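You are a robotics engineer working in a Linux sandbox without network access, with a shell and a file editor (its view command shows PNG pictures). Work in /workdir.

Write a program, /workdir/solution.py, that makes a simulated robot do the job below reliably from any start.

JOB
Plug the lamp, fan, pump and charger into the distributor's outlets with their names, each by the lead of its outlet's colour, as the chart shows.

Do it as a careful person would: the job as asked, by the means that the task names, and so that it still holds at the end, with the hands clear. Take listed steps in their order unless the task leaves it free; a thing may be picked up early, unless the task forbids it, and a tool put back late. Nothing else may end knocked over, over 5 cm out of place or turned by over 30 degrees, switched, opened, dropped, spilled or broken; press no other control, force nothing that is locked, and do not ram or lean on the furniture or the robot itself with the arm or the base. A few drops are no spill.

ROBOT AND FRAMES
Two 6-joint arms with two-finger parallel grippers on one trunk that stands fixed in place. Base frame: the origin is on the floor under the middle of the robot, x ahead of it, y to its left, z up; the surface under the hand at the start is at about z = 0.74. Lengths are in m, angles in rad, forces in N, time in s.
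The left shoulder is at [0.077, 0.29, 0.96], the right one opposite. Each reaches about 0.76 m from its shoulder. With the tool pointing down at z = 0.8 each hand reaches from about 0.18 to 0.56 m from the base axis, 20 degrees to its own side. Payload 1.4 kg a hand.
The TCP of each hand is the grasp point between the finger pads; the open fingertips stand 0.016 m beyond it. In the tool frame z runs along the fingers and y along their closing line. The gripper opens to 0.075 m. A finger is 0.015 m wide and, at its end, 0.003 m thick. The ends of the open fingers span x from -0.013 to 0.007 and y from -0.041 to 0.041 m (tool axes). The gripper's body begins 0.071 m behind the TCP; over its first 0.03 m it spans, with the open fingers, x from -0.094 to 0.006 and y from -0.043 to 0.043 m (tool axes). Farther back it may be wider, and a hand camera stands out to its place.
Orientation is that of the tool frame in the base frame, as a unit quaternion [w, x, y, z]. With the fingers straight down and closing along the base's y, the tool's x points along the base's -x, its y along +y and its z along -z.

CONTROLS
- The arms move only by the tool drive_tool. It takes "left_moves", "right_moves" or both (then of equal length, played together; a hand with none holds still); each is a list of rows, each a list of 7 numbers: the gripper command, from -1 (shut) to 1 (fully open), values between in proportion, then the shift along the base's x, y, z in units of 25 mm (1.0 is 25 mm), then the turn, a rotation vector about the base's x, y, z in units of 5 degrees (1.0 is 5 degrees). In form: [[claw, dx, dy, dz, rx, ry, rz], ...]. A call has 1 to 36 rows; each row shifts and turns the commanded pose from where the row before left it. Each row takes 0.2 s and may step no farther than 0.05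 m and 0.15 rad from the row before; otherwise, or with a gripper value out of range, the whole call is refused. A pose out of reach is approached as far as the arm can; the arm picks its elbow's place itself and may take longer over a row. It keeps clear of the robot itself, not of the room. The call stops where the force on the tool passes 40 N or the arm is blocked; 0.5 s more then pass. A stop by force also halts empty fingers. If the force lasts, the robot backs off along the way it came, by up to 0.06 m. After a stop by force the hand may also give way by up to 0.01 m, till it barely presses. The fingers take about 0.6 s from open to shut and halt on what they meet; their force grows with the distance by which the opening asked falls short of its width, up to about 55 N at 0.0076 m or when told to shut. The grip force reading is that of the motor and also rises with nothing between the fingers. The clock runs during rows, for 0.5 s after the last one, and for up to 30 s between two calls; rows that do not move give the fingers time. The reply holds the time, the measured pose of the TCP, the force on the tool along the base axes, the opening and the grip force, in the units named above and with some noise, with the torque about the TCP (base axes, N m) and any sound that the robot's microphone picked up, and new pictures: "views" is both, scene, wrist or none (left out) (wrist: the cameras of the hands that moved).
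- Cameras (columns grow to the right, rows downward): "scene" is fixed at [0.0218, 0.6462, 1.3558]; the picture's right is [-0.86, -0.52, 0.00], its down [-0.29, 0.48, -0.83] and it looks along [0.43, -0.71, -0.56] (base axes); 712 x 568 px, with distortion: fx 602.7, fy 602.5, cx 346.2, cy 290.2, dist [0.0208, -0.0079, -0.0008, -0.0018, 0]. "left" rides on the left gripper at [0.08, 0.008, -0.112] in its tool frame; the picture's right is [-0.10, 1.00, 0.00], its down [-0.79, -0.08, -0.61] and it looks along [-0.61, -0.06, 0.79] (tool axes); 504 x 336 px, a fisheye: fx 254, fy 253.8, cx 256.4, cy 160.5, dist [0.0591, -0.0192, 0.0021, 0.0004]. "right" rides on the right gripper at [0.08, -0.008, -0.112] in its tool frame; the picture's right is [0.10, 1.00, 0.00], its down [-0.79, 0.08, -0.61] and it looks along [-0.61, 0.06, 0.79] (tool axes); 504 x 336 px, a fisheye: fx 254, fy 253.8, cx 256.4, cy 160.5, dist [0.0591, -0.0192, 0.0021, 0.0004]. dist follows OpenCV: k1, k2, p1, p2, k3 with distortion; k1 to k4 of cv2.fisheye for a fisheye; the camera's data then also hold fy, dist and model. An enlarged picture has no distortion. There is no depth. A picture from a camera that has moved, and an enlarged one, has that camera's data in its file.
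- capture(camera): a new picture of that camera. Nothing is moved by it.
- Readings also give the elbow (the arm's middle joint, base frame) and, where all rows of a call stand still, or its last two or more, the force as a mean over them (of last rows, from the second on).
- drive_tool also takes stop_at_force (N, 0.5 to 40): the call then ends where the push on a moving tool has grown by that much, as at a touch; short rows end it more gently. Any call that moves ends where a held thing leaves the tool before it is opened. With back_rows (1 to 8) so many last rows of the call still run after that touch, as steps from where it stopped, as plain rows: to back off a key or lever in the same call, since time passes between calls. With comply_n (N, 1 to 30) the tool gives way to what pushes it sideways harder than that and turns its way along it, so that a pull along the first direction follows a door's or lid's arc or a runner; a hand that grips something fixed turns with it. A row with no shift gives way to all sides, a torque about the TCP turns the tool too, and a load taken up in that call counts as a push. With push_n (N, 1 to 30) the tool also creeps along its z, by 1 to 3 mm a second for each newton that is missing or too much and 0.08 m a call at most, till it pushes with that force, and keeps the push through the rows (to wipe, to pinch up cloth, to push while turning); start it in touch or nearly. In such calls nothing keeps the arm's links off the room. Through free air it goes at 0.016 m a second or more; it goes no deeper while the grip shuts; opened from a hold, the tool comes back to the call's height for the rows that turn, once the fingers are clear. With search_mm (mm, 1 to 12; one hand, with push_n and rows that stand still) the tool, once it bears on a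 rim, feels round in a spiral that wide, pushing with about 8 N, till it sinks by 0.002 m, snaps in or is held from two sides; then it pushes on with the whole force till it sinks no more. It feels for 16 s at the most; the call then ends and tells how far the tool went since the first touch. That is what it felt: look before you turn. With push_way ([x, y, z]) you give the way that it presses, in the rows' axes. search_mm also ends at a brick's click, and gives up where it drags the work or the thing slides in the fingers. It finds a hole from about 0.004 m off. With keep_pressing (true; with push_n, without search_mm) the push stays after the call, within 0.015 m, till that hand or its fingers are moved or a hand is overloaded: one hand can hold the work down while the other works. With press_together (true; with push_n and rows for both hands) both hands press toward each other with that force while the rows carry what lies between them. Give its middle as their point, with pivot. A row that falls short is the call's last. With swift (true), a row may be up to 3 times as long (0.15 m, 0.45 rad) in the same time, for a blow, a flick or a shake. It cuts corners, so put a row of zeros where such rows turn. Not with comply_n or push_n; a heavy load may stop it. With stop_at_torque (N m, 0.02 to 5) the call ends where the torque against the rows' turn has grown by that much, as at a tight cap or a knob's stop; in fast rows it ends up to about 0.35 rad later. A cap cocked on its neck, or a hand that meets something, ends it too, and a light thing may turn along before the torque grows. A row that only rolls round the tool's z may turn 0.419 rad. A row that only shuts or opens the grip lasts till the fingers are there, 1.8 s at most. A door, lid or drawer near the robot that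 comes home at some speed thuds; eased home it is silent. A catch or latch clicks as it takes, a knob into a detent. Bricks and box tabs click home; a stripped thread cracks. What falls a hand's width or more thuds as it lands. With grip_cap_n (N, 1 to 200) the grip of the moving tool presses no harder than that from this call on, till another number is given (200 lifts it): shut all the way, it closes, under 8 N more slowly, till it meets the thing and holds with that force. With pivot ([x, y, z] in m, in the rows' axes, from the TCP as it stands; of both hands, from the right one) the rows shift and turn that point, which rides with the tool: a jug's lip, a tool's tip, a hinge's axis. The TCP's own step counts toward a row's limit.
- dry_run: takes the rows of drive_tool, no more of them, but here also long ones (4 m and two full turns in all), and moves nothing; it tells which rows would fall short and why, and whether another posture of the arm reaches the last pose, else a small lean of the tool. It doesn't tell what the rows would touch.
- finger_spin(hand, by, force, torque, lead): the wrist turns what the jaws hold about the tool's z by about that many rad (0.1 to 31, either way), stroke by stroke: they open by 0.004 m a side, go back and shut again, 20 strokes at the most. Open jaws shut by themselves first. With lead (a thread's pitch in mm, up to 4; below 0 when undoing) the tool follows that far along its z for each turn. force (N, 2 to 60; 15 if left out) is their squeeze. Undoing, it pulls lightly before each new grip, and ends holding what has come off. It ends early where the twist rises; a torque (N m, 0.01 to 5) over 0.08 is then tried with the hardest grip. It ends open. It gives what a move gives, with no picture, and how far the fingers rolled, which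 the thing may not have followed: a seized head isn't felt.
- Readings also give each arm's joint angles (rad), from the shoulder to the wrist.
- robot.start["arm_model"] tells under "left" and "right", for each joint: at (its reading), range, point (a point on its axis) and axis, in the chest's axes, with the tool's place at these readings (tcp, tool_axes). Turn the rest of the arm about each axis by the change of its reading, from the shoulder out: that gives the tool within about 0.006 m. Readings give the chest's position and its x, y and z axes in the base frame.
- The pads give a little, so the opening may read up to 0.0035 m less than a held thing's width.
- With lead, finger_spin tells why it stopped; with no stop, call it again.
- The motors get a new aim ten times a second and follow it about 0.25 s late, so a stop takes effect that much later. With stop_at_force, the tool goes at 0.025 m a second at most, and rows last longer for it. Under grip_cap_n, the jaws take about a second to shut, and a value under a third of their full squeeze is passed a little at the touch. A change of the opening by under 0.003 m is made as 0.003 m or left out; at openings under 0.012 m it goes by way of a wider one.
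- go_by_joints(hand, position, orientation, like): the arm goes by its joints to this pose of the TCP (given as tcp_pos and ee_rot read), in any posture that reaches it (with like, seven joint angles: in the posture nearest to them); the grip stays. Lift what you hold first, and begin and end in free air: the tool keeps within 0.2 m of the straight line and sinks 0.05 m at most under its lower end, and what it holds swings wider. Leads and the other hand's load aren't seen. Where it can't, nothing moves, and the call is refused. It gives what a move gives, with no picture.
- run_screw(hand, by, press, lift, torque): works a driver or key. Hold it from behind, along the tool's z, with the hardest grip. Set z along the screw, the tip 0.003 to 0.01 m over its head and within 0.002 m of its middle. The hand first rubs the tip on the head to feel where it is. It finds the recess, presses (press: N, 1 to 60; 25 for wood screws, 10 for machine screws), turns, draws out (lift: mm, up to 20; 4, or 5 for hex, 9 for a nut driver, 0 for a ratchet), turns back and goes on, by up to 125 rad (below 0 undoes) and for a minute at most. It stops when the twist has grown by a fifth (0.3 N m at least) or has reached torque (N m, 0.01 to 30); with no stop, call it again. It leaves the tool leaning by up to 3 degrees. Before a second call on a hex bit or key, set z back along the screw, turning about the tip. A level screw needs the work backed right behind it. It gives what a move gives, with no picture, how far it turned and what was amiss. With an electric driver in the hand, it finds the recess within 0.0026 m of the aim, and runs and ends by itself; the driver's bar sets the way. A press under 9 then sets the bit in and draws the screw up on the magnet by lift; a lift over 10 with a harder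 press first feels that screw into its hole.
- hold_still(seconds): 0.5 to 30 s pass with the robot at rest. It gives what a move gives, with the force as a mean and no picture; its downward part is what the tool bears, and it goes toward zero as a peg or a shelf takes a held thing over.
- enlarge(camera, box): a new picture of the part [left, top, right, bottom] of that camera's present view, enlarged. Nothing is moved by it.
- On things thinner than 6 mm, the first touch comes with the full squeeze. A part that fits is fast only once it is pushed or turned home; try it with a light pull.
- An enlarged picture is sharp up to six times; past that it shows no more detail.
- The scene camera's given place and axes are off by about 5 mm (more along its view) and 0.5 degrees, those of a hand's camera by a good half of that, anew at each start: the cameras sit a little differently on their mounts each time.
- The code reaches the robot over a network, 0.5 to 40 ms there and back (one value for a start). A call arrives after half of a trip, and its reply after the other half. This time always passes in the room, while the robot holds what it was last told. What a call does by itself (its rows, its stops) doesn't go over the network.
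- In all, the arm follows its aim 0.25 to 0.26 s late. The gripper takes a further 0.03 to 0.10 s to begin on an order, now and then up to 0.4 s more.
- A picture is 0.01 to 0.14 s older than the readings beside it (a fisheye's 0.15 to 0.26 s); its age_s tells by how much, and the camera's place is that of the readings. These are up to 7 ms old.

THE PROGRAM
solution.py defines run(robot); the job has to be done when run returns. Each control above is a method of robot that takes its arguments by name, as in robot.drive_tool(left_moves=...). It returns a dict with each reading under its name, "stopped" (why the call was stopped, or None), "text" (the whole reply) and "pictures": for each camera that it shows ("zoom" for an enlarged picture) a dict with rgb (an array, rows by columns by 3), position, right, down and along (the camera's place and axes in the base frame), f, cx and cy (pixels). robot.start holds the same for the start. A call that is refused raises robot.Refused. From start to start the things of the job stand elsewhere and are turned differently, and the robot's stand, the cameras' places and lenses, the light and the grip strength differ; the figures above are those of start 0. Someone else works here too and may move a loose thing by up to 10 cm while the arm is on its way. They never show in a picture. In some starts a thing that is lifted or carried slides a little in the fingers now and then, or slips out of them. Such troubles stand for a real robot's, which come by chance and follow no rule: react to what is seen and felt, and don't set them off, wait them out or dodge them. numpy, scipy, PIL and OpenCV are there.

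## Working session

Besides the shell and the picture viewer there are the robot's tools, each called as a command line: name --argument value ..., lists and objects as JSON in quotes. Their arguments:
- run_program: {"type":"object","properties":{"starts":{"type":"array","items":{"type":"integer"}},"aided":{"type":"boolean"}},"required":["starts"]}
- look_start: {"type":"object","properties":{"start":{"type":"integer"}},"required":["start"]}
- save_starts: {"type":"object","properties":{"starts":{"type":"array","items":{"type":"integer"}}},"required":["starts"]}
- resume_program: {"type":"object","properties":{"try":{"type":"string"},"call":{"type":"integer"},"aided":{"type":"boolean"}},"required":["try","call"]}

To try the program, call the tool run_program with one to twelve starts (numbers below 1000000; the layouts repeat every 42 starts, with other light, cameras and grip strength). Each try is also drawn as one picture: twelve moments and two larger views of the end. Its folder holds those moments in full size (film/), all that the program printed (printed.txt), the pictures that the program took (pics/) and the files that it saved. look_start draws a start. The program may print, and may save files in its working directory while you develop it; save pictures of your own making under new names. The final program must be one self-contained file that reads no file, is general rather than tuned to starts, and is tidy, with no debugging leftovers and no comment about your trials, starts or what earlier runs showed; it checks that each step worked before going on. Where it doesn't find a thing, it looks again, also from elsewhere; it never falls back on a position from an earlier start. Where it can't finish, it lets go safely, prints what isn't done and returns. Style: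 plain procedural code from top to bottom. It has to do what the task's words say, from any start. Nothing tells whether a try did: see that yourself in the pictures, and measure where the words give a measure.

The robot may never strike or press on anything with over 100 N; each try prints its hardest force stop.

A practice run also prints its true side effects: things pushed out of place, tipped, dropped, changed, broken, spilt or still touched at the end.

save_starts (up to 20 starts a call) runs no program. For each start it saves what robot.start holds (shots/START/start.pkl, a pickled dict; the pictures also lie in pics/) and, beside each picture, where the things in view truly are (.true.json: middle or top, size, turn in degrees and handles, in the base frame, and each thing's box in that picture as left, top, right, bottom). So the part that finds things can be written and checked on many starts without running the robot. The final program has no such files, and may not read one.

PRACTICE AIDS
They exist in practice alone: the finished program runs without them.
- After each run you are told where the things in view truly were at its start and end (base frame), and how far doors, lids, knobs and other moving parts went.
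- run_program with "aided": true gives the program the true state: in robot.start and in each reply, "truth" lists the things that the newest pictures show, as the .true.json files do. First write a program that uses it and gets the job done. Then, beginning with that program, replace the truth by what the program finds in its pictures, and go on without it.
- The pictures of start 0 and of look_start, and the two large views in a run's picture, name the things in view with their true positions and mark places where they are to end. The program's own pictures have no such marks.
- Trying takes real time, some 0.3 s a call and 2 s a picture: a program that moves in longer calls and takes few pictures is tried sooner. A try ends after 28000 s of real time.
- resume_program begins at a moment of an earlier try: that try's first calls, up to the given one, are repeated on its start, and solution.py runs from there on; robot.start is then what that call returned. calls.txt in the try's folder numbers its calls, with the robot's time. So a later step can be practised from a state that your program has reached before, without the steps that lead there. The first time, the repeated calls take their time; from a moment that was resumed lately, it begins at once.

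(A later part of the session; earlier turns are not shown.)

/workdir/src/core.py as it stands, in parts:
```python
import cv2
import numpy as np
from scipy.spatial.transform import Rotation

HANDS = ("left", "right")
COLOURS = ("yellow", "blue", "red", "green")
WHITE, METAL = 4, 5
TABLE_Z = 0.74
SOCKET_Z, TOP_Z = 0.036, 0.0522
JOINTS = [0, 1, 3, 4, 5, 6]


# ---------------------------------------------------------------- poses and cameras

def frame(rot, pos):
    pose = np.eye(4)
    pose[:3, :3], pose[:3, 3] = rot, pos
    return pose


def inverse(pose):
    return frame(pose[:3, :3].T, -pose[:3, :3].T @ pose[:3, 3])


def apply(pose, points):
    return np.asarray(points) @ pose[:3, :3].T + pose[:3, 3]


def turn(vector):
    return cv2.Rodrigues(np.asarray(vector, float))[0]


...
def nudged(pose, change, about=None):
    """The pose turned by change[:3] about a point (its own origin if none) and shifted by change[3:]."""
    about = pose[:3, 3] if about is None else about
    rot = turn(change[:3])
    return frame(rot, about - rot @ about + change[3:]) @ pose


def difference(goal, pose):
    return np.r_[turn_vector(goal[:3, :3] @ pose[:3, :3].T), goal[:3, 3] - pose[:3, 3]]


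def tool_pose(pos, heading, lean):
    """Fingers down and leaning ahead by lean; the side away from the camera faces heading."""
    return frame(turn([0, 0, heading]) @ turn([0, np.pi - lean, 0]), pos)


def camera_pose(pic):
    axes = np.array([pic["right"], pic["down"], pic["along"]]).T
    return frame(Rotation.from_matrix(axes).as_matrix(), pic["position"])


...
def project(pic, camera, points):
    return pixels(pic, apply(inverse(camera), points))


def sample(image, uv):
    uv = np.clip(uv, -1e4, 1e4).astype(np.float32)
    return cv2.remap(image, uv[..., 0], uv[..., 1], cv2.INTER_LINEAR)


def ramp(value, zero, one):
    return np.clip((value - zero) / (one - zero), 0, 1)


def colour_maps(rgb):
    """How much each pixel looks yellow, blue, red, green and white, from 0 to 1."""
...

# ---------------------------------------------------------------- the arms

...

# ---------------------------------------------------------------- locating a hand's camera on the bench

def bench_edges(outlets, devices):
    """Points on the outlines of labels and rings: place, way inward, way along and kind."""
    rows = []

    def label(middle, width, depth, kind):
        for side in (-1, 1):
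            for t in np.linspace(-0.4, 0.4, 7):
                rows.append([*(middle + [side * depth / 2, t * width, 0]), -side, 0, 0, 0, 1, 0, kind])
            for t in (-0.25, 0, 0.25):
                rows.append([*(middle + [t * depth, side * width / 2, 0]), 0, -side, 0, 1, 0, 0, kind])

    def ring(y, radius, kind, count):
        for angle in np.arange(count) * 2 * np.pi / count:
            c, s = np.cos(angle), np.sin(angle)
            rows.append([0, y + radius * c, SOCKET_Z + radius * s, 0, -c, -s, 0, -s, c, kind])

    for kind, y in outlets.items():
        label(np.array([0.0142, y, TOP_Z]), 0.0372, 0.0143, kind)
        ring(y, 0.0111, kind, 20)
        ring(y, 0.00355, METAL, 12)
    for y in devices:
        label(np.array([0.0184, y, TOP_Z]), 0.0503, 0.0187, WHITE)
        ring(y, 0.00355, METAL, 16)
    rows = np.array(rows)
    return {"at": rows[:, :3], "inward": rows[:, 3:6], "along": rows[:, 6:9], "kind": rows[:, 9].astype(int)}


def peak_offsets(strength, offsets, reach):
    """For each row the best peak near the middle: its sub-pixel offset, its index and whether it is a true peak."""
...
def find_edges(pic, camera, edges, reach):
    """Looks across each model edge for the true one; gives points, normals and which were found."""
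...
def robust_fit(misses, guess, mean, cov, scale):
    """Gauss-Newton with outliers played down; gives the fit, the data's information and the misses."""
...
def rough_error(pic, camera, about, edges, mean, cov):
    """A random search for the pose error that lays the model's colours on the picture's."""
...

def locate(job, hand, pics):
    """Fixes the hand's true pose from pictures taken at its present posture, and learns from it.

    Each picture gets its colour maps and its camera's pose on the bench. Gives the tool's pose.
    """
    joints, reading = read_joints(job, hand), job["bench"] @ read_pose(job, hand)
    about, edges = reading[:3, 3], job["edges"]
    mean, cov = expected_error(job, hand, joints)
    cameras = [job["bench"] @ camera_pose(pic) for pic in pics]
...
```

View /workdir/v/a.png

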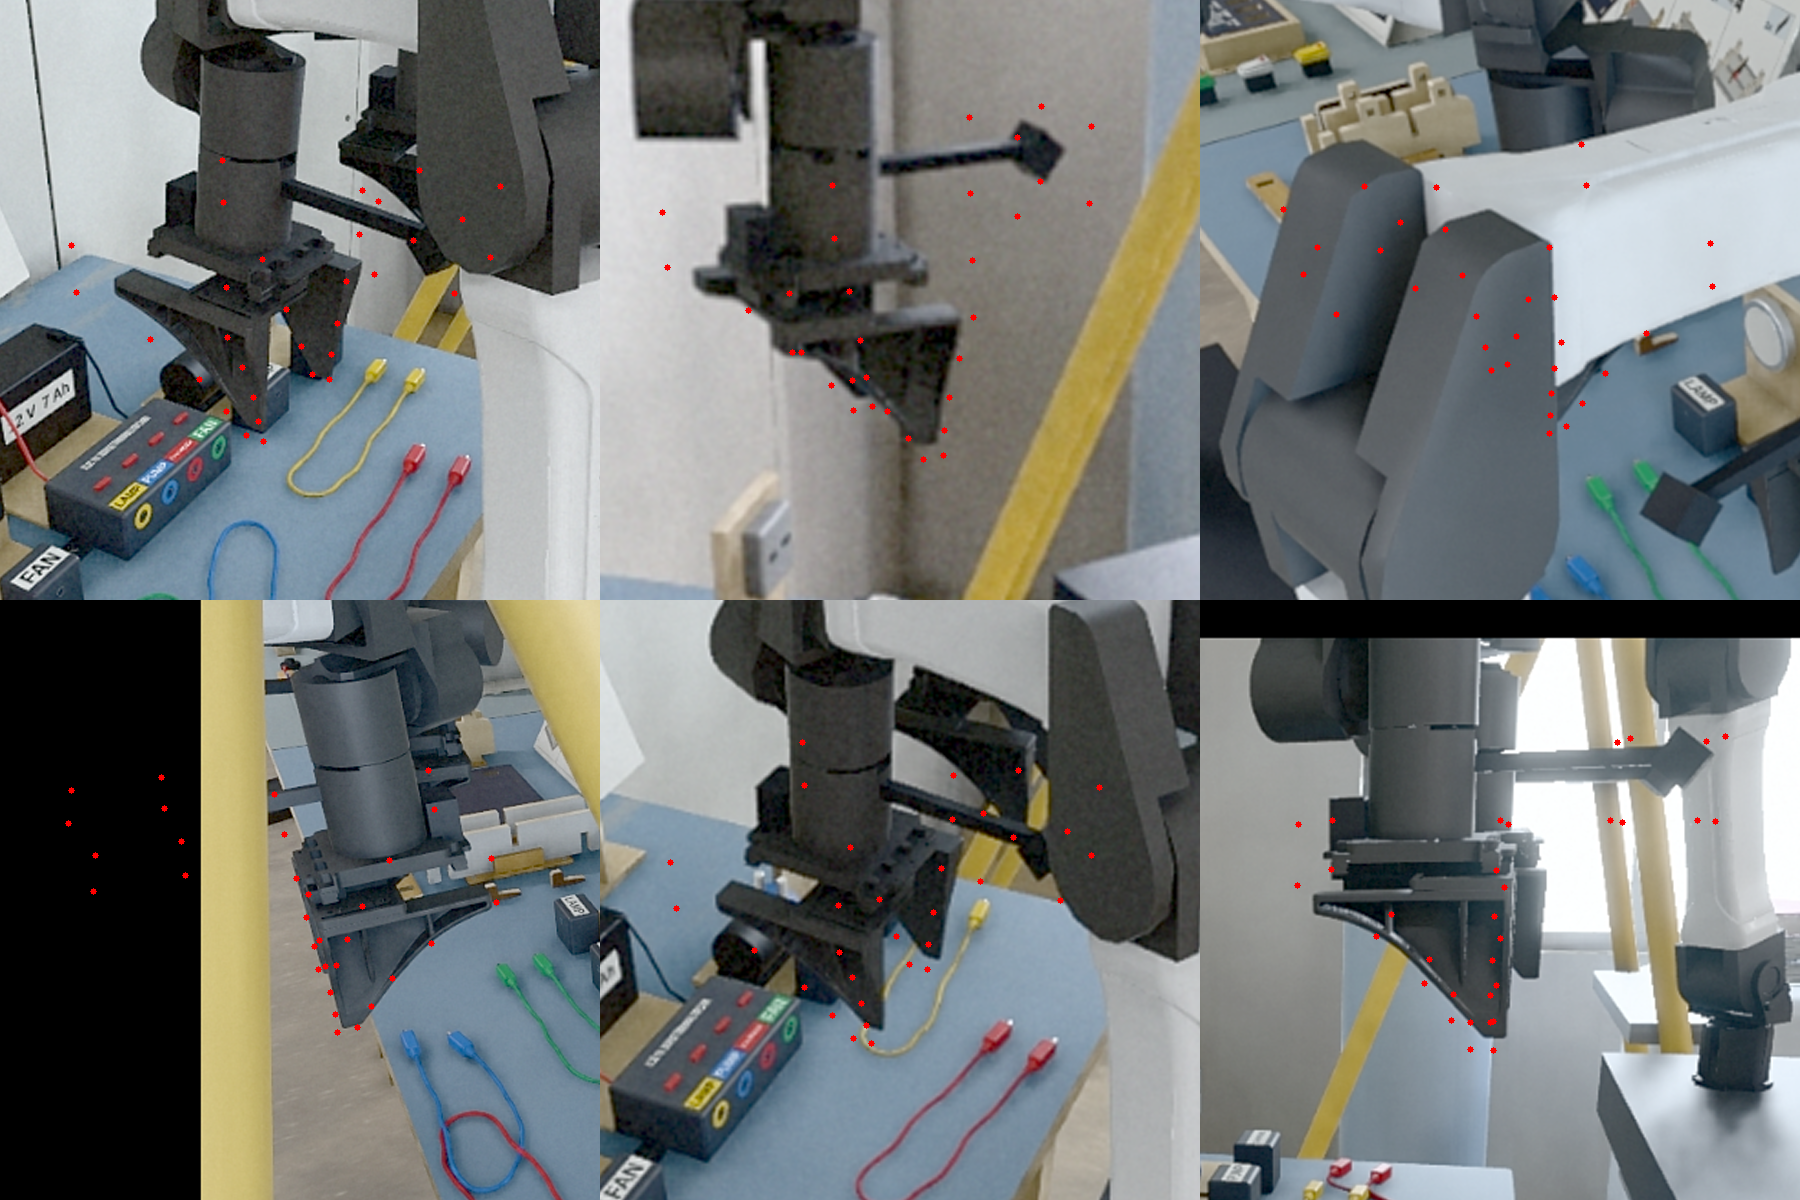

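```bash
cd /workdir; mkdir -p old; cp src/*.py old/; python - <<'EOF'
s=open('src/core.py').read()
a=s.index("# ---------------------------------------------------------------- the arms")
b=s.index("# ---------------------------------------------------------------- locating")
head=s[:a]
head=head.replace('''import cv2
import numpy as np
from scipy.spatial.transform import Rotation
''','''"""Plugs each device into the distributor's outlet of the same name, by the lead of that outlet's colour.

Poses are 4 x 4 matrices in the bench frame unless said otherwise: its origin is on the table under the
middle of the distributor's face, x runs into the sockets, y to the left and z up. A plug's own x runs
from the middle of its body to its pin.
"""
import itertools

import cv2
import numpy as np
from scipy.optimize import linear_sum_assignment
from scipy.spatial.transform import Rotation
''').replace('''TABLE_Z = 0.74
SOCKET_Z, TOP_Z = 0.036, 0.0522
JOINTS = [0, 1, 3, 4, 5, 6]
''','''TABLE_Z = 0.74
SOCKET_Z, TOP_Z = 0.036, 0.0522
OUTLET_YS, DEVICE_YS = (0.06, 0.02, -0.02, -0.06), (0.29, 0.17, -0.17, -0.29)
OUTLET_LABEL, DEVICE_LABEL = (0.0142, 0.0372, 0.0143), (0.0184, 0.0503, 0.0187)  # x, width, depth
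PIN_TIP, BODY_FRONT, HALF_WIDTH = 0.026, 0.016, 0.007
JOINTS = [0, 1, 3, 4, 5, 6]
STIFFNESS = np.array([88, 88, 88, 11, 11, 11])  # of the joints, N m per rad
FINGERTIP = np.array([0.002, 0, 0.016])
LEAN = np.radians(20)
REST = np.zeros(6)
''').replace('''def difference(goal, pose):''','''def shifted(pose, x=0.0, y=0.0, z=0.0):
    return frame(pose[:3, :3], pose[:3, 3] + [x, y, z])


def level_pose(pos, heading):
    return frame(turn([0, 0, heading]), pos)


def heading_of(pose):
    return np.arctan2(pose[1, 0], pose[0, 0])


def wrapped(angle):
    return (angle + np.pi) % (2 * np.pi) - np.pi


def difference(goal, pose):''')
open('src/a_geometry.py','w').write(head)
EOF
cat > src/b_arms.py <<'EOF'
# ---------------------------------------------------------------- the arms and their errors

def forward(arm, joints):
    """The tool's pose in the base frame and its Jacobian (turn, then shift)."""
    pose, axes, points = np.eye(4), [], []
    for axis, point, angle in zip(arm["axes"], arm["points"], joints - arm["at"]):
        axes.append(pose[:3, :3] @ axis)
        points.append(apply(pose, point))
        rot = turn(axis * angle)
        pose = pose @ frame(rot, point - rot @ point)
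    pose = pose @ arm["tool"]
    axes = np.array(axes)
    return pose, np.r_[axes.T, np.cross(axes, pose[:3, 3] - np.array(points)).T]


def arm_from_start(start, hand):
    model = start["arm_model"][hand]
    chest = frame(np.array(start["chest axes"]).T, start["chest position"])
    axes = np.array(model["axis"])[JOINTS] @ chest[:3, :3].T
    tool = chest @ frame(Rotation.from_matrix(np.array(model["tool_axes"]).T).as_matrix(), model["tcp"])
    return {"axes": axes / np.linalg.norm(axes, axis=1, keepdims=True),
            "points": apply(chest, np.array(model["point"])[JOINTS]),
            "at": np.array(model["at"])[JOINTS], "range": np.array(model["range"])[JOINTS], "tool": tool,
            "side": 1 if hand == "left" else -1, "command": tool, "grip": 1.0, "parked": False,
            "sightings": [], "middle": 0.0, "floor": None}


def solve_joints(arm, goal, joints=None):
    """The joint angles for a pose in the base frame, or None."""
    if joints is None:
        foot, joints = arm["points"][0], arm["at"].copy()
        swing = np.arctan2(*(goal[:3, 3] - foot)[1::-1]) - np.arctan2(*(arm["tool"][:3, 3] - foot)[1::-1])
        roll = heading_of(goal) - heading_of(arm["tool"]) - swing
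        joints[0] += swing * np.sign(arm["axes"][0, 2])
        joints[5] = wrapped(joints[5] + roll * np.sign(arm["axes"][5, 2]))
    for _ in range(14):
        pose, jacobian = forward(arm, joints)
        miss = difference(goal, pose)
        if np.abs(miss).max() < 1e-4:
            return joints
        step = np.linalg.solve(jacobian.T @ jacobian + 1e-5 * np.eye(6), jacobian.T @ miss)
        joints = joints + step * min(1, 0.6 / np.abs(step).max())
    return None


def read_pose(job, hand):
    w, x, y, z = job["reply"][hand + "_ee_rot"]
    return frame(Rotation.from_quat([x, y, z, w]).as_matrix(), job["reply"][hand + "_tcp_pos"])


def read_joints(job, hand):
    return np.array(job["reply"][hand + "_joint angles"])[JOINTS]


def error_basis(job, hand, joints):
    """How errors of the joints, of the tool's seat and of the arm's foot move the tool."""
    pose, jacobian = forward(job[hand], joints)
    both = np.kron(np.eye(2), job["bench"][:3, :3])
    return np.c_[both @ jacobian * [0.016, 0.012, 0.012, 0.035, 0.035, 0.035],
                 both @ np.kron(np.diag([0.008, 0.003]), pose[:3, :3]),
                 np.diag([0.004, 0.004, 0.015, 0.008, 0.008, 0.006])]


def error_covariance(a, b):
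    apart = ((a["joints"][:, None] - b["joints"][None]) ** 2).sum(2)
    wide = np.kron(np.exp(-apart / 0.8), np.diag([0.008] * 3 + [0.0015] * 3) ** 2)
    near = np.kron(np.exp(-apart / 0.01), np.diag([0.004] * 3 + [0.0007] * 3) ** 2)
    play = np.kron(np.eye(len(apart)), np.diag([0.003] * 3 + [0.0005] * 3) ** 2) if a is b else 0
    return a["basis"] @ b["basis"].T + wide + near + play


def learn_errors(job, hand):
    """Fits a Gaussian process to how the hand's sighted poses differ from their readings."""
    seen = job[hand]["sightings"]
    past = {"joints": np.array([s["joints"] for s in seen]),
            "basis": np.concatenate([error_basis(job, hand, s["joints"]) for s in seen])}
    among = error_covariance(past, past)
    for i, sighting in enumerate(seen):
        among[6 * i:6 * i + 6, 6 * i:6 * i + 6] += sighting["cov"]
    past["inverse"] = np.linalg.inv(among)
    past["weights"] = past["inverse"] @ np.concatenate(
        [difference(s["pose"], job["bench"] @ s["reading"]) for s in seen])
    job[hand]["past"] = past


def expected_error(job, hand, joints):
    """The tool's true pose less its reading at this posture, and the covariance of that."""
    here = {"joints": joints[None], "basis": error_basis(job, hand, joints)}
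    prior, past = error_covariance(here, here), job[hand].get("past")
    if past is None:
        return np.zeros(6), prior
    across = error_covariance(past, here)
    return across.T @ past["weights"], prior - across.T @ past["inverse"] @ across


def present_error(job, hand):
    return expected_error(job, hand, read_joints(job, hand))[0]


def true_pose(job, hand, error):
    return nudged(job["bench"] @ read_pose(job, hand), error)


def reading_for(job, goal, error):
    return inverse(job["bench"]) @ nudged(goal, -error)


def posture(job, hand, goal):
    """The joint angles, well inside their ranges, at which the tool truly has this pose; else None."""
    arm = job[hand]
    joints = solve_joints(arm, reading_for(job, goal, REST))
    if joints is not None:
        joints = solve_joints(arm, reading_for(job, goal, expected_error(job, hand, joints)[0]), joints)
    if joints is None or (joints < arm["range"][:, 0] + 0.06).any() or (joints > arm["range"][:, 1] - 0.06).any():
        return None
    return joints if np.linalg.svd(forward(arm, joints)[1], compute_uv=False)[-1] > 0.03 else None


# ---------------------------------------------------------------- moving

def drive(job, hand, commands, rest=2, **options):
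    """Takes the commanded pose through these poses (base frame). Tells whether nothing stopped it."""
    arm, steps = job[hand], []
    for command in commands:
        change = difference(command, arm["command"])
        count = int(max(np.linalg.norm(change[:3]) / 0.145, np.linalg.norm(change[3:]) / 0.048)) + 1
        steps += [change / count] * count
        arm["command"] = command
    rows = [[arm["grip"], *(s[3:] / 0.025).tolist(), *(np.degrees(s[:3]) / 5).tolist()] for s in steps + [REST] * rest]
    while rows:
        part, rows = rows[:36], rows[36:]
        job["reply"] = job["robot"].drive_tool(**{hand + "_moves": part}, **({} if rows else options))
        if job["reply"]["stopped"]:
            log(job, f"   STOP {hand}: {job['reply']['stopped']}")
            arm["command"] = read_pose(job, hand)
            return False
    return True


def glide(job, hand, command, pace=0.02, **options):
    """Moves the commanded pose along a straight line, by at most pace a row."""
    start = job[hand]["command"]
    change = difference(command, start)
    count = int(np.linalg.norm(change[3:]) / pace) + 1
    return drive(job, hand, [nudged(start, change * (i + 1) / count) for i in range(count)], **options)


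def settle(job, hand, reading, tolerance, pace=0.02):
    """In free air, shifts the command until the tool reads as wanted."""
    for attempt in range(5):
        miss = difference(reading, read_pose(job, hand))
        if np.linalg.norm(miss[3:]) < tolerance and np.linalg.norm(miss[:3]) < 15 * tolerance:
            break
        if attempt and np.linalg.norm(miss[3:]) > 0.008:
            return False
        if not glide(job, hand, nudged(job[hand]["command"], miss * (0.7 if attempt else 1)), pace, rest=1):
            return False
    return True


def swing(job, hand, joints, **options):
    """Goes through free air to a posture, no lower than its ends and higher if it passes over the devices."""
    arm = job[hand]
    start = read_joints(job, hand)
    first, last = forward(arm, start)[0], forward(arm, joints)[0]
    count = int(max(np.linalg.norm((last - first)[:3, 3]) / 0.035, np.abs(joints - start).max() / 0.13)) + 2
    shares = np.arange(1, count + 1) / count
    path = [forward(arm, start + share * (joints - start))[0] for share in shares]
    for share, pose in zip(shares, path):
        pose[2, 3] = max(pose[2, 3], first[2, 3] + share * (last - first)[2, 3])
    if any((job["bench"] @ pose)[0, 3] > 0.02 and pose[2, 3] < TABLE_Z + 0.15 for pose in path[2:-2]):
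        path = [shifted(pose, z=0.06 * np.sin(np.pi * share) ** 0.5) for share, pose in zip(shares, path)]
    arm["parked"] = False
    return drive(job, hand, path, **options) and np.linalg.norm((read_pose(job, hand) - last)[:3, 3]) < 0.025


def park(job, hand):
    """Draws the hand back to its own side, high above the table."""
    arm = job[hand]
    if not arm["parked"]:
        swing(job, hand, solve_joints(arm, tool_pose([0.24, 0.26 * arm["side"], TABLE_Z + 0.24], 0, 0.1)), rest=0)
        arm["parked"] = True


def other(hand):
    return HANDS[1 - HANDS.index(hand)]


def travel(job, hand, goal, **options):
    """Takes the tool to a pose above the bench, with the other hand out of the way."""
    joints = posture(job, hand, goal)
    if joints is None:
        return False
    park(job, other(hand))
    return swing(job, hand, joints, **options)


def set_opening(job, hand, width):
    job[hand]["grip"] = float(np.clip(width / 0.0375 - 1, -1, 1))


def holds_plug(job, hand):
    return 0.0108 < job["reply"][hand + "_grip_width"] < 0.0148


EOF
python - <<'EOF'
s=open('/workdir/old/core.py').read()
b=s.index("# ---------------------------------------------------------------- locating")
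t=s[b:]
t=t.replace('''def bench_edges(outlets, devices):''','''def bench_edges(colours):''')
t=t.replace('''    def label(middle, width, depth, kind):
''','''    def label(y, size, kind):
        middle, width, depth = np.array([size[0], y, TOP_Z]), size[1], size[2]
''')
t=t.replace('''    for kind, y in outlets.items():
        label(np.array([0.0142, y, TOP_Z]), 0.0372, 0.0143, kind)''','''    for kind, y in zip(colours, OUTLET_YS):
        label(y, OUTLET_LABEL, kind)''').replace('''    for y in devices:
        label(np.array([0.0184, y, TOP_Z]), 0.0503, 0.0187, WHITE)''','''    for y in DEVICE_YS:
        label(y, DEVICE_LABEL, WHITE)''')
t=t[:t.index("def locate(")]+'''def locate(job, hand, pics, mean, cov):
    """Fixes the hand's true pose from pictures at its present posture, starting from the expected error.

    Each picture gets its camera's pose on the bench. Gives the error and a sighting (None if too little matched).
    """
    about, edges = true_pose(job, hand, REST)[:3, 3], job["edges"]
    cameras = [job["bench"] @ camera_pose(pic) for pic in pics]
    error = mean
    if np.trace(cov[:3, :3]) > 0.025 ** 2:
        error = rough_error(pics[0], cameras[0], about, edges, mean, cov)
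    for reach in (5, 3, 2):
        found = [find_edges(pic, nudged(camera, error, about), edges, reach * np.sqrt(pic["f"] / 254))
                 for pic, camera in zip(pics, cameras)]

        def misses(change):
            return np.concatenate([
                ((project(pic, nudged(camera, change, about), edges["at"][ok]) - point[ok]) * normal[ok]).sum(1)
                for pic, camera, (point, normal, ok) in zip(pics, cameras, found)])

        error, information, miss = robust_fit(misses, error, mean, cov, max(0.7, reach / 3))
    matched, sighting = int((abs(miss) < 1).sum()), None
    if matched >= 20:
        loose = information + np.linalg.inv(25 * cov)
        alone = mean + np.linalg.solve(loose, (information + np.linalg.inv(cov)) @ (error - mean))
        sighting = {"joints": read_joints(job, hand), "reading": read_pose(job, hand), "matched": matched,
                    "pose": true_pose(job, hand, alone), "cov": np.linalg.inv(loose)}
    else:
        error = mean
    for pic, camera in zip(pics, cameras):
        pic["camera"] = nudged(camera, error, about)
    log(job, f"   locate {hand} n={matched} err={np.round(np.degrees(error[:3]), 1)} {np.round(error[3:] * 1e3, 1)} new={np.round(np.degrees((error - mean)[:3]), 1)} {np.round((error - mean)[3:] * 1e3, 1)}")
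    return error, sighting


def picture(job, hand):
    """The hand camera's newest picture, with its colour maps."""
    pic = (job["reply"].get("pictures") or {}).get(hand) or job["robot"].capture(camera=hand)["pictures"][hand]
    return dict(pic, maps=colour_maps(pic["rgb"]))


def enlarge(job, hand, pic, points):
    """An enlarged picture that takes in these points, as the located picture shows them."""
    uv = project(pic, pic["camera"], points)
    size = np.array(pic["rgb"].shape[1::-1])
    half = np.clip(np.ptp(uv, axis=0).max() / 2 + 5, 20, size.min() / 2 - 1)
    middle = np.clip((uv.min(0) + uv.max(0)) / 2, half, size - 1 - half)
    box = [int(round(v)) for v in (*(middle - half), *(middle + half))]
    zoom = job["robot"].enlarge(camera=hand, box=box)["pictures"]["zoom"]
    return dict(zoom, maps=colour_maps(zoom["rgb"]),
                camera=pic["camera"] @ inverse(camera_pose(pic)) @ camera_pose(zoom))


def look(job, hand, points=None):
    """Takes a located picture, enlarged round the points if there are any. Gives it and the hand's error."""
    arm, joints = job[hand], read_joints(job, hand)
    mean, cov = expected_error(job, hand, joints)
    pics = [picture(job, hand)]
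    error, sighting = locate(job, hand, pics, mean, cov)
    if points is not None:
        pics.append(enlarge(job, hand, pics[0], points))
        error, sighting = locate(job, hand, pics, mean, cov)
    if sighting:
        arm["sightings"] = [s for s in arm["sightings"] if np.abs(s["joints"] - joints).max() > 0.05][-30:] + [sighting]
        learn_errors(job, hand)
    log(job, pics)
    return pics[-1], error


'''
open('/workdir/src/c_locate.py','w').write(t)
EOF
cat > src/d_station.py <<'EOF'
# ---------------------------------------------------------------- finding the station and reading its labels

def spot_distributor(pic):
    """Looks for the row of coloured labels and rings. Gives the bench frame as seen and the outlets' colours."""
    cell = 0.004
    xs, ys = np.meshgrid(np.arange(0.0, 0.95, cell), np.arange(-0.75, 0.75, cell), indexing="ij")
    top, face = (cv2.GaussianBlur(sample(pic["maps"], project(
        pic, camera_pose(pic), np.stack([xs, ys, np.full_like(xs, TABLE_Z + z)], -1))), (0, 0), 1.2)
        for z in (TOP_Z, SOCKET_Z))
    best = (0, None, None)
    for yaw in np.radians(np.arange(-72, 73, 4)):
        def seen_at(image, x, y):
            return np.roll(image, tuple(-np.rint((turn([0, 0, yaw]) @ [x, y, 0])[:2] / cell).astype(int)), (0, 1))

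        slots = np.stack([np.sqrt(seen_at(top[..., :4], OUTLET_LABEL[0], y) * seen_at(face[..., :4], 0, y))
                          for y in OUTLET_YS], 2)
        score = np.minimum(slots.max(2).sum(2), slots.max(3).sum(2))
        score *= 1 + 0.3 * sum(seen_at(top[..., WHITE], DEVICE_LABEL[0], y) for y in DEVICE_YS)
        i, j = np.unravel_index(score.argmax(), score.shape)
        colours = linear_sum_assignment(-slots[i, j])[1]
        if score[i, j] > best[0] and np.sort(slots[i, j][np.arange(4), colours])[1] > 0.1:
            best = (score[i, j], inverse(level_pose([xs[i, j], ys[i, j], TABLE_Z], yaw)), colours.tolist())
    return best[1:]


def sight_station(job, hand):
    """Looks for the distributor from several places until the hand's camera is located on it."""
    arm = job[hand]
    for x, y, heading, lean in ((0.36, 0.17, -15, 25), (0.3, 0.22, -20, 10), (0.34, 0.1, 0, 20), (0.3, 0.25, -50, 20),
                                (0.28, 0.25, 25, 10), (0.3, 0.3, 50, 10), (0.42, 0.15, -15, 35)):
        pose = tool_pose([x, y * arm["side"], TABLE_Z + 0.21], np.radians(heading) * arm["side"], np.radians(lean))
        swing(job, hand, solve_joints(arm, pose), views="wrist")
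        pic = picture(job, hand)
        bench, colours = spot_distributor(pic)
        if bench is None:
            continue
        job.update(bench=bench, colours=colours, edges=bench_edges(colours))
        about_distributor = np.eye(6)
        about_distributor[3:, :3] = np.cross(np.eye(3), true_pose(job, hand, REST)[:3, 3]).T
        cov = about_distributor @ np.diag([0.05, 0.05, 0.04, 0.008, 0.008, 0.012]) ** 2 @ about_distributor.T
        sighting = locate(job, hand, [pic], REST, cov)[1]
        log(job, [pic])
        if sighting and sighting["matched"] >= 75:
            arm["sightings"] = [sighting]
            return True
    return False


def find_station(job):
    """Sets the bench frame so that both hands' readings agree with where they saw themselves."""
    park(job, "right")
    for hand in HANDS:
        found = sight_station(job, hand)
        if not found:
            return False
        if hand == "left":
            park(job, hand)
    read, seen = (np.array([job[hand]["sightings"][0][key][:3, 3] for hand in HANDS]) for key in ("reading", "pose"))
    rot = turn([0, 0, np.arctan2(*(seen[0] - seen[1])[1::-1]) - np.arctan2(*(read[0] - read[1])[1::-1])])
    job["bench"] = frame(rot, np.r_[(seen.mean(0) - rot @ read.mean(0))[:2], -TABLE_Z])
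    for hand in HANDS:
        learn_errors(job, hand)
    log(job, f"bench {np.round(inverse(job['bench'])[:3, 3], 3)} yaw {-np.degrees(heading_of(job['bench'])):.1f} colours {job['colours']}")
    return True


def label_points(y, size, columns, rows):
    """A grid over a label, in reading order."""
    across, down = np.meshgrid(np.linspace(0.475, -0.475, columns), np.linspace(0.44, -0.44, rows))
    return np.stack([size[0] + down * size[2], y + across * size[1], np.full_like(down, TOP_Z)], -1)


def lettering(pic, y, size):
    """A label's letters, cut out and brought to one size."""
    patch = sample(pic["rgb"].astype(np.float32), project(pic, pic["camera"], label_points(y, size, 128, 44)))
    ground = np.median(np.concatenate([patch[:3], patch[-3:]]).reshape(-1, 3), 0)
    ink = np.linalg.norm(patch - ground, axis=2)
    ink = np.clip(ink / (np.percentile(ink, 95) + 1e-6), 0, 1)
    rows, columns = np.flatnonzero((ink > 0.5).mean(1) > 0.12), np.flatnonzero((ink > 0.5).mean(0) > 0.05)
    if len(rows) and len(columns):
        ink = ink[rows[0]:rows[-1] + 1, columns[0]:columns[-1] + 1]
    ink = cv2.GaussianBlur(cv2.resize(ink, (64, 16), interpolation=cv2.INTER_AREA), (0, 0), 1.0)
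    ink -= ink.mean()
    return ink.ravel() / (np.linalg.norm(ink) + 1e-6)


def read_labels(job):
    """Pairs each outlet with the device whose label has the same lettering, and lists the eight sockets."""
    likeness = np.zeros((4, 4))
    for round_ in range(3):
        names = {}
        for ys, size in ((DEVICE_YS[2:], DEVICE_LABEL), (OUTLET_YS, OUTLET_LABEL), (DEVICE_YS[:2], DEVICE_LABEL)):
            views = [(hand, tool_pose([x, np.mean(ys) + y, 0.15], heading, 0.3))
                     for x, y, heading in ((-0.05, 0, 0), (-0.09, 0.06, -0.4), (-0.09, -0.06, 0.4), (-0.2, 0.15, -0.6))
                     for hand in (HANDS if np.mean(ys) > 0 else HANDS[::-1])]
            views = [view for view in views if posture(job, *view) is not None]
            if not views:
                return False
            hand, pose = views[round_ % len(views)]
            travel(job, hand, shifted(pose, z=0.02 * round_), views="wrist")
            zoom = look(job, hand, np.concatenate([label_points(y, size, 2, 2).reshape(-1, 3) for y in ys]))[0]
            names.update({y: lettering(zoom, y, size) for y in ys})
        likeness += [[names[outlet] @ names[device] for device in DEVICE_YS] for outlet in OUTLET_YS]
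        ranked = sorted((likeness[np.arange(4), list(order)].sum(), order) for order in itertools.permutations(range(4)))
        log(job, f"labels {ranked[-1][1]} margin {ranked[-1][0] - ranked[-2][0]:.2f} {np.round(likeness, 2).tolist()}")
        if ranked[-1][0] - ranked[-2][0] > 0.25:
            job["sockets"] = [{"colour": colour, "y": y, "kind": kind, "done": False, "failures": 0}
                              for colour, outlet, device in zip(job["colours"], OUTLET_YS, ranked[-1][1])
                              for y, kind in ((outlet, "outlet"), (DEVICE_YS[device], "device"))]
            return True
    return False


EOF
cat > src/e_plugs.py <<'EOF'
# ---------------------------------------------------------------- seeing plugs

def plug_shapes():
    """Surface points of a plug's rounded body and of its cord sleeve."""
    ways = np.array([way for way in itertools.product(range(-2, 3), repeat=3) if max(map(abs, way)) == 2], float)
    ways /= np.linalg.norm(ways, axis=1, keepdims=True)
    inner = np.array([BODY_FRONT, HALF_WIDTH, HALF_WIDTH]) - 0.003
    body = [corner * inner + 0.003 * way for corner in np.array(list(itertools.product((-1, 1), repeat=3)))
            for way in ways if (corner * way >= 0).all()]
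    sleeve = [[x, radius * np.cos(angle), radius * np.sin(angle)]
              for x, radius in ((-BODY_FRONT, 0.005), (-0.026, 0.0029)) for angle in np.arange(16) * np.pi / 8]
    return np.array(body), np.array(sleeve)


PLUG_SHAPES = plug_shapes()


def plug_outline(pic, plug):
    """Points of the plug (its own axes) that form its outline in the picture, their normals, and pixels per mm."""
    hulls = []
    for shape in PLUG_SHAPES:
        uv = project(pic, pic["camera"], apply(plug, shape)).astype(np.float32)
        order = cv2.convexHull(uv, returnPoints=False)[:, 0]
        hulls.append((shape[order], uv[order]))
    per_mm = pic["f"] / np.linalg.norm(plug[:3, 3] - pic["camera"][:3, 3]) / 1000
    points, normals = [], []
    for (shape, uv), (_, other_hull) in zip(hulls, hulls[::-1]):
        side = np.roll(uv, -1, 0) - uv
        length = np.linalg.norm(side, axis=1)
        ends = np.cumsum(length)
        for place in np.linspace(0, ends[-1], int(min(ends[-1] / max(per_mm, 1.0), 200)), endpoint=False):
            i = int(np.searchsorted(ends, place, side="right"))
            share = 1 - (ends[i] - place) / length[i]
            point = shape[i] + share * (shape[(i + 1) % len(shape)] - shape[i])
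            covered = cv2.pointPolygonTest(other_hull, tuple(map(float, uv[i] + share * side[i])), True) > -per_mm
            if not covered and point[0] > -0.025:
                normal = np.array([-side[i, 1], side[i, 0]]) / length[i]
                points.append(point)
                normals.append(normal * np.sign(normal @ (uv.mean(0) - uv[i])))
    return np.array(points).reshape(-1, 3), np.array(normals).reshape(-1, 2), per_mm


def find_outline(pic, plug, colour, reach_mm, held):
    """Looks across the plug's expected outline for where its colour ends."""
    points, normal, per_mm = plug_outline(pic, plug)
    if held:
        clear_of_fingers = (abs(points[:, 1]) < 0.0055) | (points[:, 0] < -0.011)
        points, normal = points[clear_of_fingers], normal[clear_of_fingers]
    if len(points) < 8:
        return points[:0], normal[:0], normal[:0], per_mm, 1
    uv = project(pic, pic["camera"], apply(plug, points))
    reach = max(2.0, reach_mm * per_mm)
    offsets = np.arange(-reach - 2, reach + 2.01, 0.5)
    across = uv[:, None] + offsets[None, :, None] * normal[:, None]
    along = np.stack([-normal[:, 1], normal[:, 0]], 1)
    tint = np.array([[.5, .5, -1], [-.5, -.5, 1], [1, -.7, -.3], [-.5, 1, -.5]], np.float32)[colour]
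    image = pic["rgb"].astype(np.float32) @ tint
    value = sum(sample(image, across + k * along[:, None]) for k in (-1, 0, 1)) / 3
    hue = sample(np.ascontiguousarray(pic["maps"][..., colour]), across)
    strength = (value[:, 6:-2] - value[:, 2:-6]) * (0.2 + ramp(hue[:, 8:] - hue[:, :-8], 0.0, 0.3))
    offset, index, found = peak_offsets(strength, offsets[4:-4], reach)
    found &= (strength[np.arange(len(uv)), index] > 7) & ((uv > 3) & (uv < np.array(image.shape[::-1]) - 4)).all(1)
    return points[found], (uv + offset[:, None] * normal)[found], normal[found], per_mm, len(uv)


def fit_plug(pic, colour, plug, spread, held=False):
    """Lays the plug's outline on the picture, from a pose that is known to within spread (the plug's own axes).

    Gives the pose and the share of the outline that fits.
    """
    axes = np.kron(np.eye(2), plug[:3, :3])
    cov, change = axes @ np.diag(spread) ** 2 @ axes.T, REST
    for reach in (4, 2, 1, 0.7):
        points, uv, normal, per_mm, count = find_outline(pic, nudged(plug, change), colour, reach, held)

        def misses(guess):
            off = project(pic, pic["camera"], apply(nudged(plug, guess), points)) - uv
            return (off * normal).sum(1) / np.hypot(0.5, 0.12 * per_mm)

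        change, _, miss = robust_fit(misses, change, REST, cov, 1.2 + 2.5 * (reach - 0.7))
    return nudged(plug, change), (abs(miss) < 2).sum() / count


def without(pic, plugs):
    """The picture's four colour maps, with these plugs blanked out."""
    maps = pic["maps"][..., :4].copy()
    for plug in plugs:
        uv = project(pic, pic["camera"], apply(plug, np.concatenate(PLUG_SHAPES) * [1.05, 1.25, 1.25]))
        cv2.fillConvexPoly(maps, cv2.convexHull(np.rint(np.clip(uv, -5e3, 5e3)).astype(np.int32)), (0, 0, 0, 0))
    return maps


def colour_share(pic, colour, plug):
    """How much of the plug's upper side shows its colour."""
    top = np.array([[[x, y, 0.004] for x in np.linspace(-0.012, 0.012, 13) for y in (-0.003, 0, 0.003)]])
    return float(sample(pic["maps"], project(pic, pic["camera"], apply(plug, top)))[..., colour].mean())


def seated_pose(socket):
    return level_pose([-BODY_FRONT, socket["y"], SOCKET_Z], 0)


def plug_template(heading, cell):
    """Weights that favour a plug's body and sleeve seen from above, with no colour beside or before it."""
    a, b = np.meshgrid(*[np.arange(-16, 17) * cell] * 2, indexing="ij")
    x, y = a * np.cos(heading) + b * np.sin(heading), abs(b * np.cos(heading) - a * np.sin(heading))
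    parts = ((1, (abs(x) < 0.015) & (y < 0.006)), (0.25, (abs(x + 0.024) < 0.006) & (y < 0.003)),
             (-0.25, (abs(x - 0.026) < 0.005) & (y < 0.005)), (-0.4, (abs(x) < 0.012) & (abs(y - 0.014) < 0.003)))
    return sum(weight * part / part.sum() for weight, part in parts).astype(np.float32)


def find_plugs(job, pic, colour):
    """The loose plugs of one colour that a located picture shows, each with its pose and how well it fits."""
    cell, headings = 0.002, np.arange(24) * np.pi / 12
    xs, ys = np.meshgrid(np.arange(-0.32, 0.16, cell), np.arange(-0.5, 0.58, cell), indexing="ij")
    maps = without(pic, [seated_pose(socket) for socket in job["sockets"] if socket["done"]])
    plan = sample(np.ascontiguousarray(maps[..., colour]),
                  project(pic, pic["camera"], np.stack([xs, ys, np.full_like(xs, HALF_WIDTH)], -1)))
    plan[(xs > 0.03) & (abs(ys) < 0.33) | (xs > 0) & (abs(ys) < 0.09)] = 0
    scores = np.stack([cv2.filter2D(plan, -1, plug_template(heading, cell)) for heading in headings])
    best, found = scores.max(0), []
    for _ in range(5):
        i, j = np.unravel_index(best.argmax(), best.shape)
        if best[i, j] < 0.35:
            break
        heading = headings[scores[:, i, j].argmax()]
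        fits = [fit_plug(pic, colour, level_pose([xs[i, j], ys[i, j], HALF_WIDTH], heading + flip),
                         [0.12, 0.07, 0.2, 0.005, 0.005, 0.0015]) for flip in (0, np.pi)]
        pose, share = fits[int(fits[1][1] > fits[0][1] + 0.04)]
        log(job, f"      {COLOURS[colour]} score {best[i, j]:.2f} at {np.round(pose[:3, 3], 3)} {np.degrees(heading_of(pose)):.0f} shares {fits[0][1]:.2f} {fits[1][1]:.2f} fill {colour_share(pic, colour, pose):.2f}", 2)
        best[np.hypot(xs - xs[i, j], ys - ys[i, j]) < 0.013] = 0
        shown = colour_share(pic, colour, pose)
        if share > 0.5 and shown > 0.4 and all(distance(pose, plug["pose"]) > 0.012 for plug in found):
            found.append({"colour": colour, "pose": pose, "fit": share, "shown": shown})
    return found


def survey_poses(hand, round_):
    """Places to look down on the table from, the best first; later rounds look from elsewhere."""
    side = 1 if hand == "left" else -1
    x, y, heading = ((-0.18, 0.17, 0), (-0.1, 0.08, 30), (-0.12, 0.27, -35), (-0.2, 0.08, -20))[round_ % 4]
    return [tool_pose([x + dx, (y + dy) * side, 0.2], np.radians(heading) * side, lean)
            for dx, dy, lean in ((0, 0, -0.05), (0, 0, 0.1), (0.05, 0, 0.1), (0, -0.08, 0.1), (-0.05, -0.08, 0.3),
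                                 (0.05, 0.08, 0.1), (-0.1, -0.15, 0.3))]


def survey(job, round_):
    """Looks over the table with both hands. Gives the loose plugs and the pictures."""
    plugs, pics = [], []
    for hand in sorted(HANDS, key=lambda h: job[h]["parked"]):
        set_opening(job, hand, 0.075)
        pose = next((p for p in survey_poses(hand, round_) if posture(job, hand, p) is not None), None)
        if pose is not None and travel(job, hand, pose, views="wrist"):
            pics.append(look(job, hand)[0])
            for colour in {socket["colour"] for socket in job["sockets"] if not socket["done"]}:
                for plug in find_plugs(job, pics[-1], colour):
                    plugs.append(dict(plug, rank=plug["fit"] + plug["shown"] - distance(plug["pose"], pics[-1]["camera"])))
    loose = []
    for plug in sorted(plugs, key=lambda p: -p["rank"]):
        same = [p for p in loose if p["colour"] == plug["colour"]]
        if len(same) < len(open_sockets(job, plug["colour"])) and all(distance(plug["pose"], p["pose"]) > 0.013 for p in same):
            loose.append(plug)
    log(job, "survey " + " ".join(f"{COLOURS[p['colour']][0]}({p['pose'][0, 3]:.3f},{p['pose'][1, 3]:.3f},{np.degrees(heading_of(p['pose'])):.0f},{p['fit']:.2f},{p['shown']:.2f})" for p in loose))
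    return loose, pics


def open_sockets(job, colour):
    return [socket for socket in job["sockets"] if socket["colour"] == colour and not socket["done"]]


EOF
python - <<'EOF'
s=open('/workdir/src/a_geometry.py').read()
s=s.replace('''def wrapped(angle):''','''def distance(a, b):
    return np.linalg.norm(a[:3, 3] - b[:3, 3])


def wrapped(angle):''')
open('/workdir/src/a_geometry.py','w').write(s)
s=open('/workdir/src/b_arms.py').read()
s=s.replace("np.linalg.norm((last - first)[:3, 3])","distance(last, first)").replace("np.linalg.norm((read_pose(job, hand) - last)[:3, 3])","distance(read_pose(job, hand), last)")
open('/workdir/src/b_arms.py','w').write(s)
EOF
cat > src/z_debug.py <<'EOF'


import pickle, time, os, traceback
SHOTS = []
def true_plugs(job):
    return [t for t in job["reply"].get("truth") or [] if "plug" in t["name"]]
def log(job, what, level=1):
    if isinstance(what, str):
        with open("log.txt", "a") as f:
            f.write(f"{job['reply']['time']:6.1f} {what}\n")
        return
    if isinstance(what, list):
        keep = []
        for p in what:
            q = {k: v for k, v in p.items() if k not in ("maps", "rgb")}
            q["png"] = cv2.imencode(".png", p["rgb"])[1]
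            keep.append(q)
        with open("log.pkl", "ab") as f:
            pickle.dump(dict(time=job["reply"]["time"], pics=keep, truth=job["reply"].get("truth"), bench=job["bench"],
                             sockets=[dict(s) for s in job.get("sockets", [])],
                             reply={k: v for k, v in job["reply"].items() if k not in ("pictures", "truth")}), f)
EOF
cat > src/x_collect.py <<'EOF'
def run(robot):
    job = {"robot": robot, "reply": robot.start, "bench": shifted(np.eye(4), -1, 0, -TABLE_Z)}
    job.update({hand: arm_from_start(robot.start, hand) for hand in HANDS})
    t0=time.time()
    print(find_station(job), time.time()-t0, job['reply']['time'])
    print(read_labels(job), time.time()-t0, job['reply']['time'])
    survey(job, 0); print(time.time()-t0, job['reply']['time'])
EOF
cat src/[a-e]_*.py src/x_collect.py src/z_debug.py > solution.py; python -c "
import solution,pickle,time,numpy as np
from solution import *
for s in (0,2,13,14,22,24):
    st=pickle.load(open(f'shots/{s}/start.pkl','rb'))
    for c in ('scene','left','right'):
        p=dict(st['pictures'][c]); p['maps']=colour_maps(p['rgb']); t=time.time(); b,col=spot_distributor(p)
        print(s,c,None if b is None else (inverse(b)[:3,3].round(3),np.degrees(-heading_of(b)).round(),col),round(time.time()-t,2))
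"
```

```text
0 scene (array([0.48, 0.01, 0.74]), np.float64(-0.0), [0, 1, 2, 3]) 1.16
0 left None 1.17
0 right None 1.18
2 scene (array([0.484, 0.006, 0.74 ]), np.float64(-0.0), [0, 1, 2, 3]) 1.17
2 left None 1.15
2 right None 1.16
13 scene None 1.16
13 left None 1.17
13 right (array([ 0.456, -0.118,  0.74 ]), np.float64(-0.0), [0, 1, 2, 3]) 1.19
14 scene (array([0.536, 0.01 , 0.74 ]), np.float64(-0.0), [0, 1, 2, 3]) 1.17
14 left None 1.17
14 right None 1.16
22 scene None 1.15
22 left None 1.13
22 right (array([ 0.288, -0.49 ,  0.74 ]), np.float64(40.0), [2, 3, 0, 1]) 1.14
24 scene None 1.14
24 left None 1.14
24 right None 1.17
```

run_program --starts '[2,13,22,24]' --aided true

```text
start 2: the program ran to its end; ended at 44 s after 22 calls; force stops 0; side effects: none; picture: runs/013_start2/film.png
truly, at the start (base frame, m): yellow lead middle [0.463, -0.078, 0.768]; yellow plug middle [0.391, -0.182, 0.747], turned 155.0 degrees; yellow plug middle [0.432, -0.201, 0.747], turned 155.0 degrees; green lead middle [0.507, 0.276, 0.749]; green plug middle [0.459, 0.388, 0.747], turned 9.0 degrees; green plug middle [0.503, 0.395, 0.747], turned 9.0 degrees; blue lead middle [0.395, 0.082, 0.743]; blue plug middle [0.359, 0.21, 0.747], turned 6.0 degrees; blue plug middle [0.404, 0.215, 0.747], turned 6.0 degrees; red lead middle [0.353, -0.136, 0.743]; red plug middle [0.326, -0.266, 0.747], turned 178.0 degrees; red plug middle [0.371, -0.268, 0.747], turned 178.0 degrees; walnut wedge middle [0.457, 0.455, 0.751], turned 0.0 degrees
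truly, at the end (base frame, m): yellow lead middle [0.463, -0.078, 0.768]; yellow plug middle [0.391, -0.182, 0.747], turned 155.0 degrees; yellow plug middle [0.432, -0.201, 0.747], turned 155.0 degrees; green lead middle [0.507, 0.276, 0.749]; green plug middle [0.459, 0.388, 0.747], turned 9.0 degrees; green plug middle [0.503, 0.395, 0.747], turned 9.0 degrees; blue lead middle [0.395, 0.082, 0.743]; blue plug middle [0.359, 0.21, 0.747], turned 6.0 degrees; blue plug middle [0.404, 0.215, 0.747], turned 6.0 degrees; red lead middle [0.353, -0.136, 0.743]; red plug middle [0.326, -0.266, 0.747], turned 178.0 degrees; red plug middle [0.371, -0.268, 0.747], turned 178.0 degrees; walnut wedge middle [0.457, 0.455, 0.751], turned 0.0 degrees; walnut wedge middle [0.547, 0.455, 0.751], turned 0.0 degrees; white shelf strip middle [0.5, 0.53, 0.776], turned 0.0 degrees; oak guard rail middle [0.345, 0.62, 0.744], turned -90.0 degrees
True 17.645898580551147 9.7
True 54.59061074256897 34.5
67.99404835700989 43.6

start 13: the program ran to its end; ended at 29 s after 14 calls; force stops 0; side effects: none; picture: runs/013_start13/film.png
truly, at the start (base frame, m): yellow lead middle [0.371, -0.217, 0.744]; yellow plug middle [0.402, -0.346, 0.747], turned -156.0 degrees; yellow plug middle [0.445, -0.328, 0.747], turned -161.0 degrees; green lead middle [0.386, 0.05, 0.743]; green plug middle [0.382, 0.183, 0.747], turned -8.0 degrees; green plug middle [0.427, 0.176, 0.747], turned -8.0 degrees; blue lead middle [0.301, -0.03, 0.743]; blue plug middle [0.275, 0.101, 0.747], turned 1.0 degrees; blue plug middle [0.32, 0.102, 0.747], turned 1.0 degrees; red lead middle [0.354, -0.208, 0.745]; red plug middle [0.297, -0.329, 0.747], turned 162.0 degrees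; red plug middle [0.344, -0.34, 0.747], turned 162.0 degrees; walnut wedge middle [0.457, 0.355, 0.751], turned 0.0 degrees
truly, at the end (base frame, m): yellow lead middle [0.371, -0.217, 0.744]; yellow plug middle [0.402, -0.346, 0.747], turned -156.0 degrees; yellow plug middle [0.445, -0.328, 0.747], turned -161.0 degrees; green lead middle [0.386, 0.05, 0.743]; green plug middle [0.382, 0.183, 0.747], turned -8.0 degrees; green plug middle [0.427, 0.176, 0.747], turned -8.0 degrees; blue lead middle [0.301, -0.03, 0.743]; blue plug middle [0.275, 0.101, 0.747], turned 1.0 degrees; blue plug middle [0.32, 0.102, 0.747], turned 1.0 degrees; red lead middle [0.354, -0.208, 0.745]; red plug middle [0.297, -0.329, 0.747], turned 162.0 degrees; red plug middle [0.344, -0.34, 0.747], turned 162.0 degrees; walnut wedge middle [0.457, 0.355, 0.751], turned 0.0 degrees; oak guard rail middle [0.345, 0.52, 0.744], turned -90.0 degrees; white shelf strip middle [0.5, 0.43, 0.776], turned 0.0 degrees; walnut wedge middle [0.547, 0.355, 0.751], turned 0.0 degrees
True 14.70151162147522 9.4
True 30.675838708877563 21.8
41.756840229034424 29.2

start 22: the program ran to its end; ended at 30 s after 13 calls; force stops 0; side effects: none; picture: runs/013_start22/film.png
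truly, at the start (base frame, m): yellow lead middle [0.338, -0.278, 0.744]; yellow plug middle [0.246, -0.375, 0.747], turned 146.0 degrees; yellow plug middle [0.284, -0.398, 0.747], turned 148.0 degrees; green lead middle [0.445, -0.234, 0.744]; green plug middle [0.525, -0.131, 0.747], turned -44.0 degrees; green plug middle [0.557, -0.161, 0.747], turned -47.0 degrees; blue lead middle [0.465, -0.046, 0.743]; blue plug middle [0.59, -0.002, 0.747], turned -80.0 degrees; blue plug middle [0.598, -0.046, 0.747], turned -80.0 degrees; red lead middle [0.238, -0.439, 0.743]; red plug middle [0.122, -0.504, 0.747], turned 129.0 degrees; red plug middle [0.15, -0.539, 0.747], turned 129.0 degrees
truly, at the end (base frame, m): yellow lead middle [0.338, -0.278, 0.744]; yellow plug middle [0.246, -0.375, 0.747], turned 146.0 degrees; yellow plug middle [0.284, -0.398, 0.747], turned 148.0 degrees; green lead middle [0.445, -0.234, 0.744]; green plug middle [0.525, -0.131, 0.747], turned -44.0 degrees; green plug middle [0.557, -0.161, 0.747], turned -47.0 degrees; blue lead middle [0.465, -0.046, 0.743]; blue plug middle [0.59, -0.002, 0.747], turned -80.0 degrees; blue plug middle [0.598, -0.046, 0.747], turned -80.0 degrees; red lead middle [0.238, -0.439, 0.743]; red plug middle [0.122, -0.504, 0.747], turned 129.0 degrees; red plug middle [0.15, -0.539, 0.747], turned 129.0 degrees
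True 22.60629916191101 9.6
True 38.95068669319153 20.0
55.92452907562256 30.3

start 24: the program ran to its end; ended at 33 s after 14 calls; force stops 0; side effects: none; picture: runs/013_start24/film.png
truly, at the start (base frame, m): yellow lead middle [0.451, -0.074, 0.743]; yellow plug middle [0.435, -0.206, 0.747], turned -177.0 degrees; yellow plug middle [0.48, -0.204, 0.747], turned -177.0 degrees; green lead middle [0.478, 0.165, 0.743]; green plug middle [0.455, 0.296, 0.747], turned 0.0 degrees; green plug middle [0.5, 0.296, 0.747], turned 0.0 degrees; blue lead middle [0.369, 0.115, 0.743]; blue plug middle [0.349, 0.246, 0.747], turned -1.0 degrees; blue plug middle [0.394, 0.245, 0.747], turned -1.0 degrees; red lead middle [0.395, -0.168, 0.743]; red plug middle [0.388, -0.298, 0.747], turned 179.0 degrees; red plug middle [0.433, -0.299, 0.747], turned 179.0 degrees; oak guard rail middle [0.395, 0.62, 0.744], turned -90.0 degrees; walnut wedge middle [0.507, 0.455, 0.751], turned 0.0 degrees; white shelf strip middle [0.55, 0.53, 0.776], turned 0.0 degrees; white shelf strip middle [0.55, 0.585, 0.776], turned 0.0 degrees
truly, at the end (base frame, m): yellow lead middle [0.451, -0.074, 0.743]; yellow plug middle [0.435, -0.206, 0.747], turned -177.0 degrees; yellow plug middle [0.48, -0.204, 0.747], turned -177.0 degrees; green lead middle [0.478, 0.165, 0.743]; green plug middle [0.455, 0.296, 0.747], turned 0.0 degrees; green plug middle [0.5, 0.296, 0.747], turned 0.0 degrees; blue lead middle [0.369, 0.115, 0.743]; blue plug middle [0.349, 0.246, 0.747], turned -1.0 degrees; blue plug middle [0.394, 0.245, 0.747], turned -1.0 degrees; red lead middle [0.395, -0.168, 0.743]; red plug middle [0.388, -0.298, 0.747], turned 179.0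 degrees; red plug middle [0.433, -0.299, 0.747], turned 179.0 degrees; walnut wedge middle [0.507, 0.455, 0.751], turned 0.0 degrees
True 16.409714698791504 10.6
True 37.37157201766968 25.4
48.95151472091675 33.3
```

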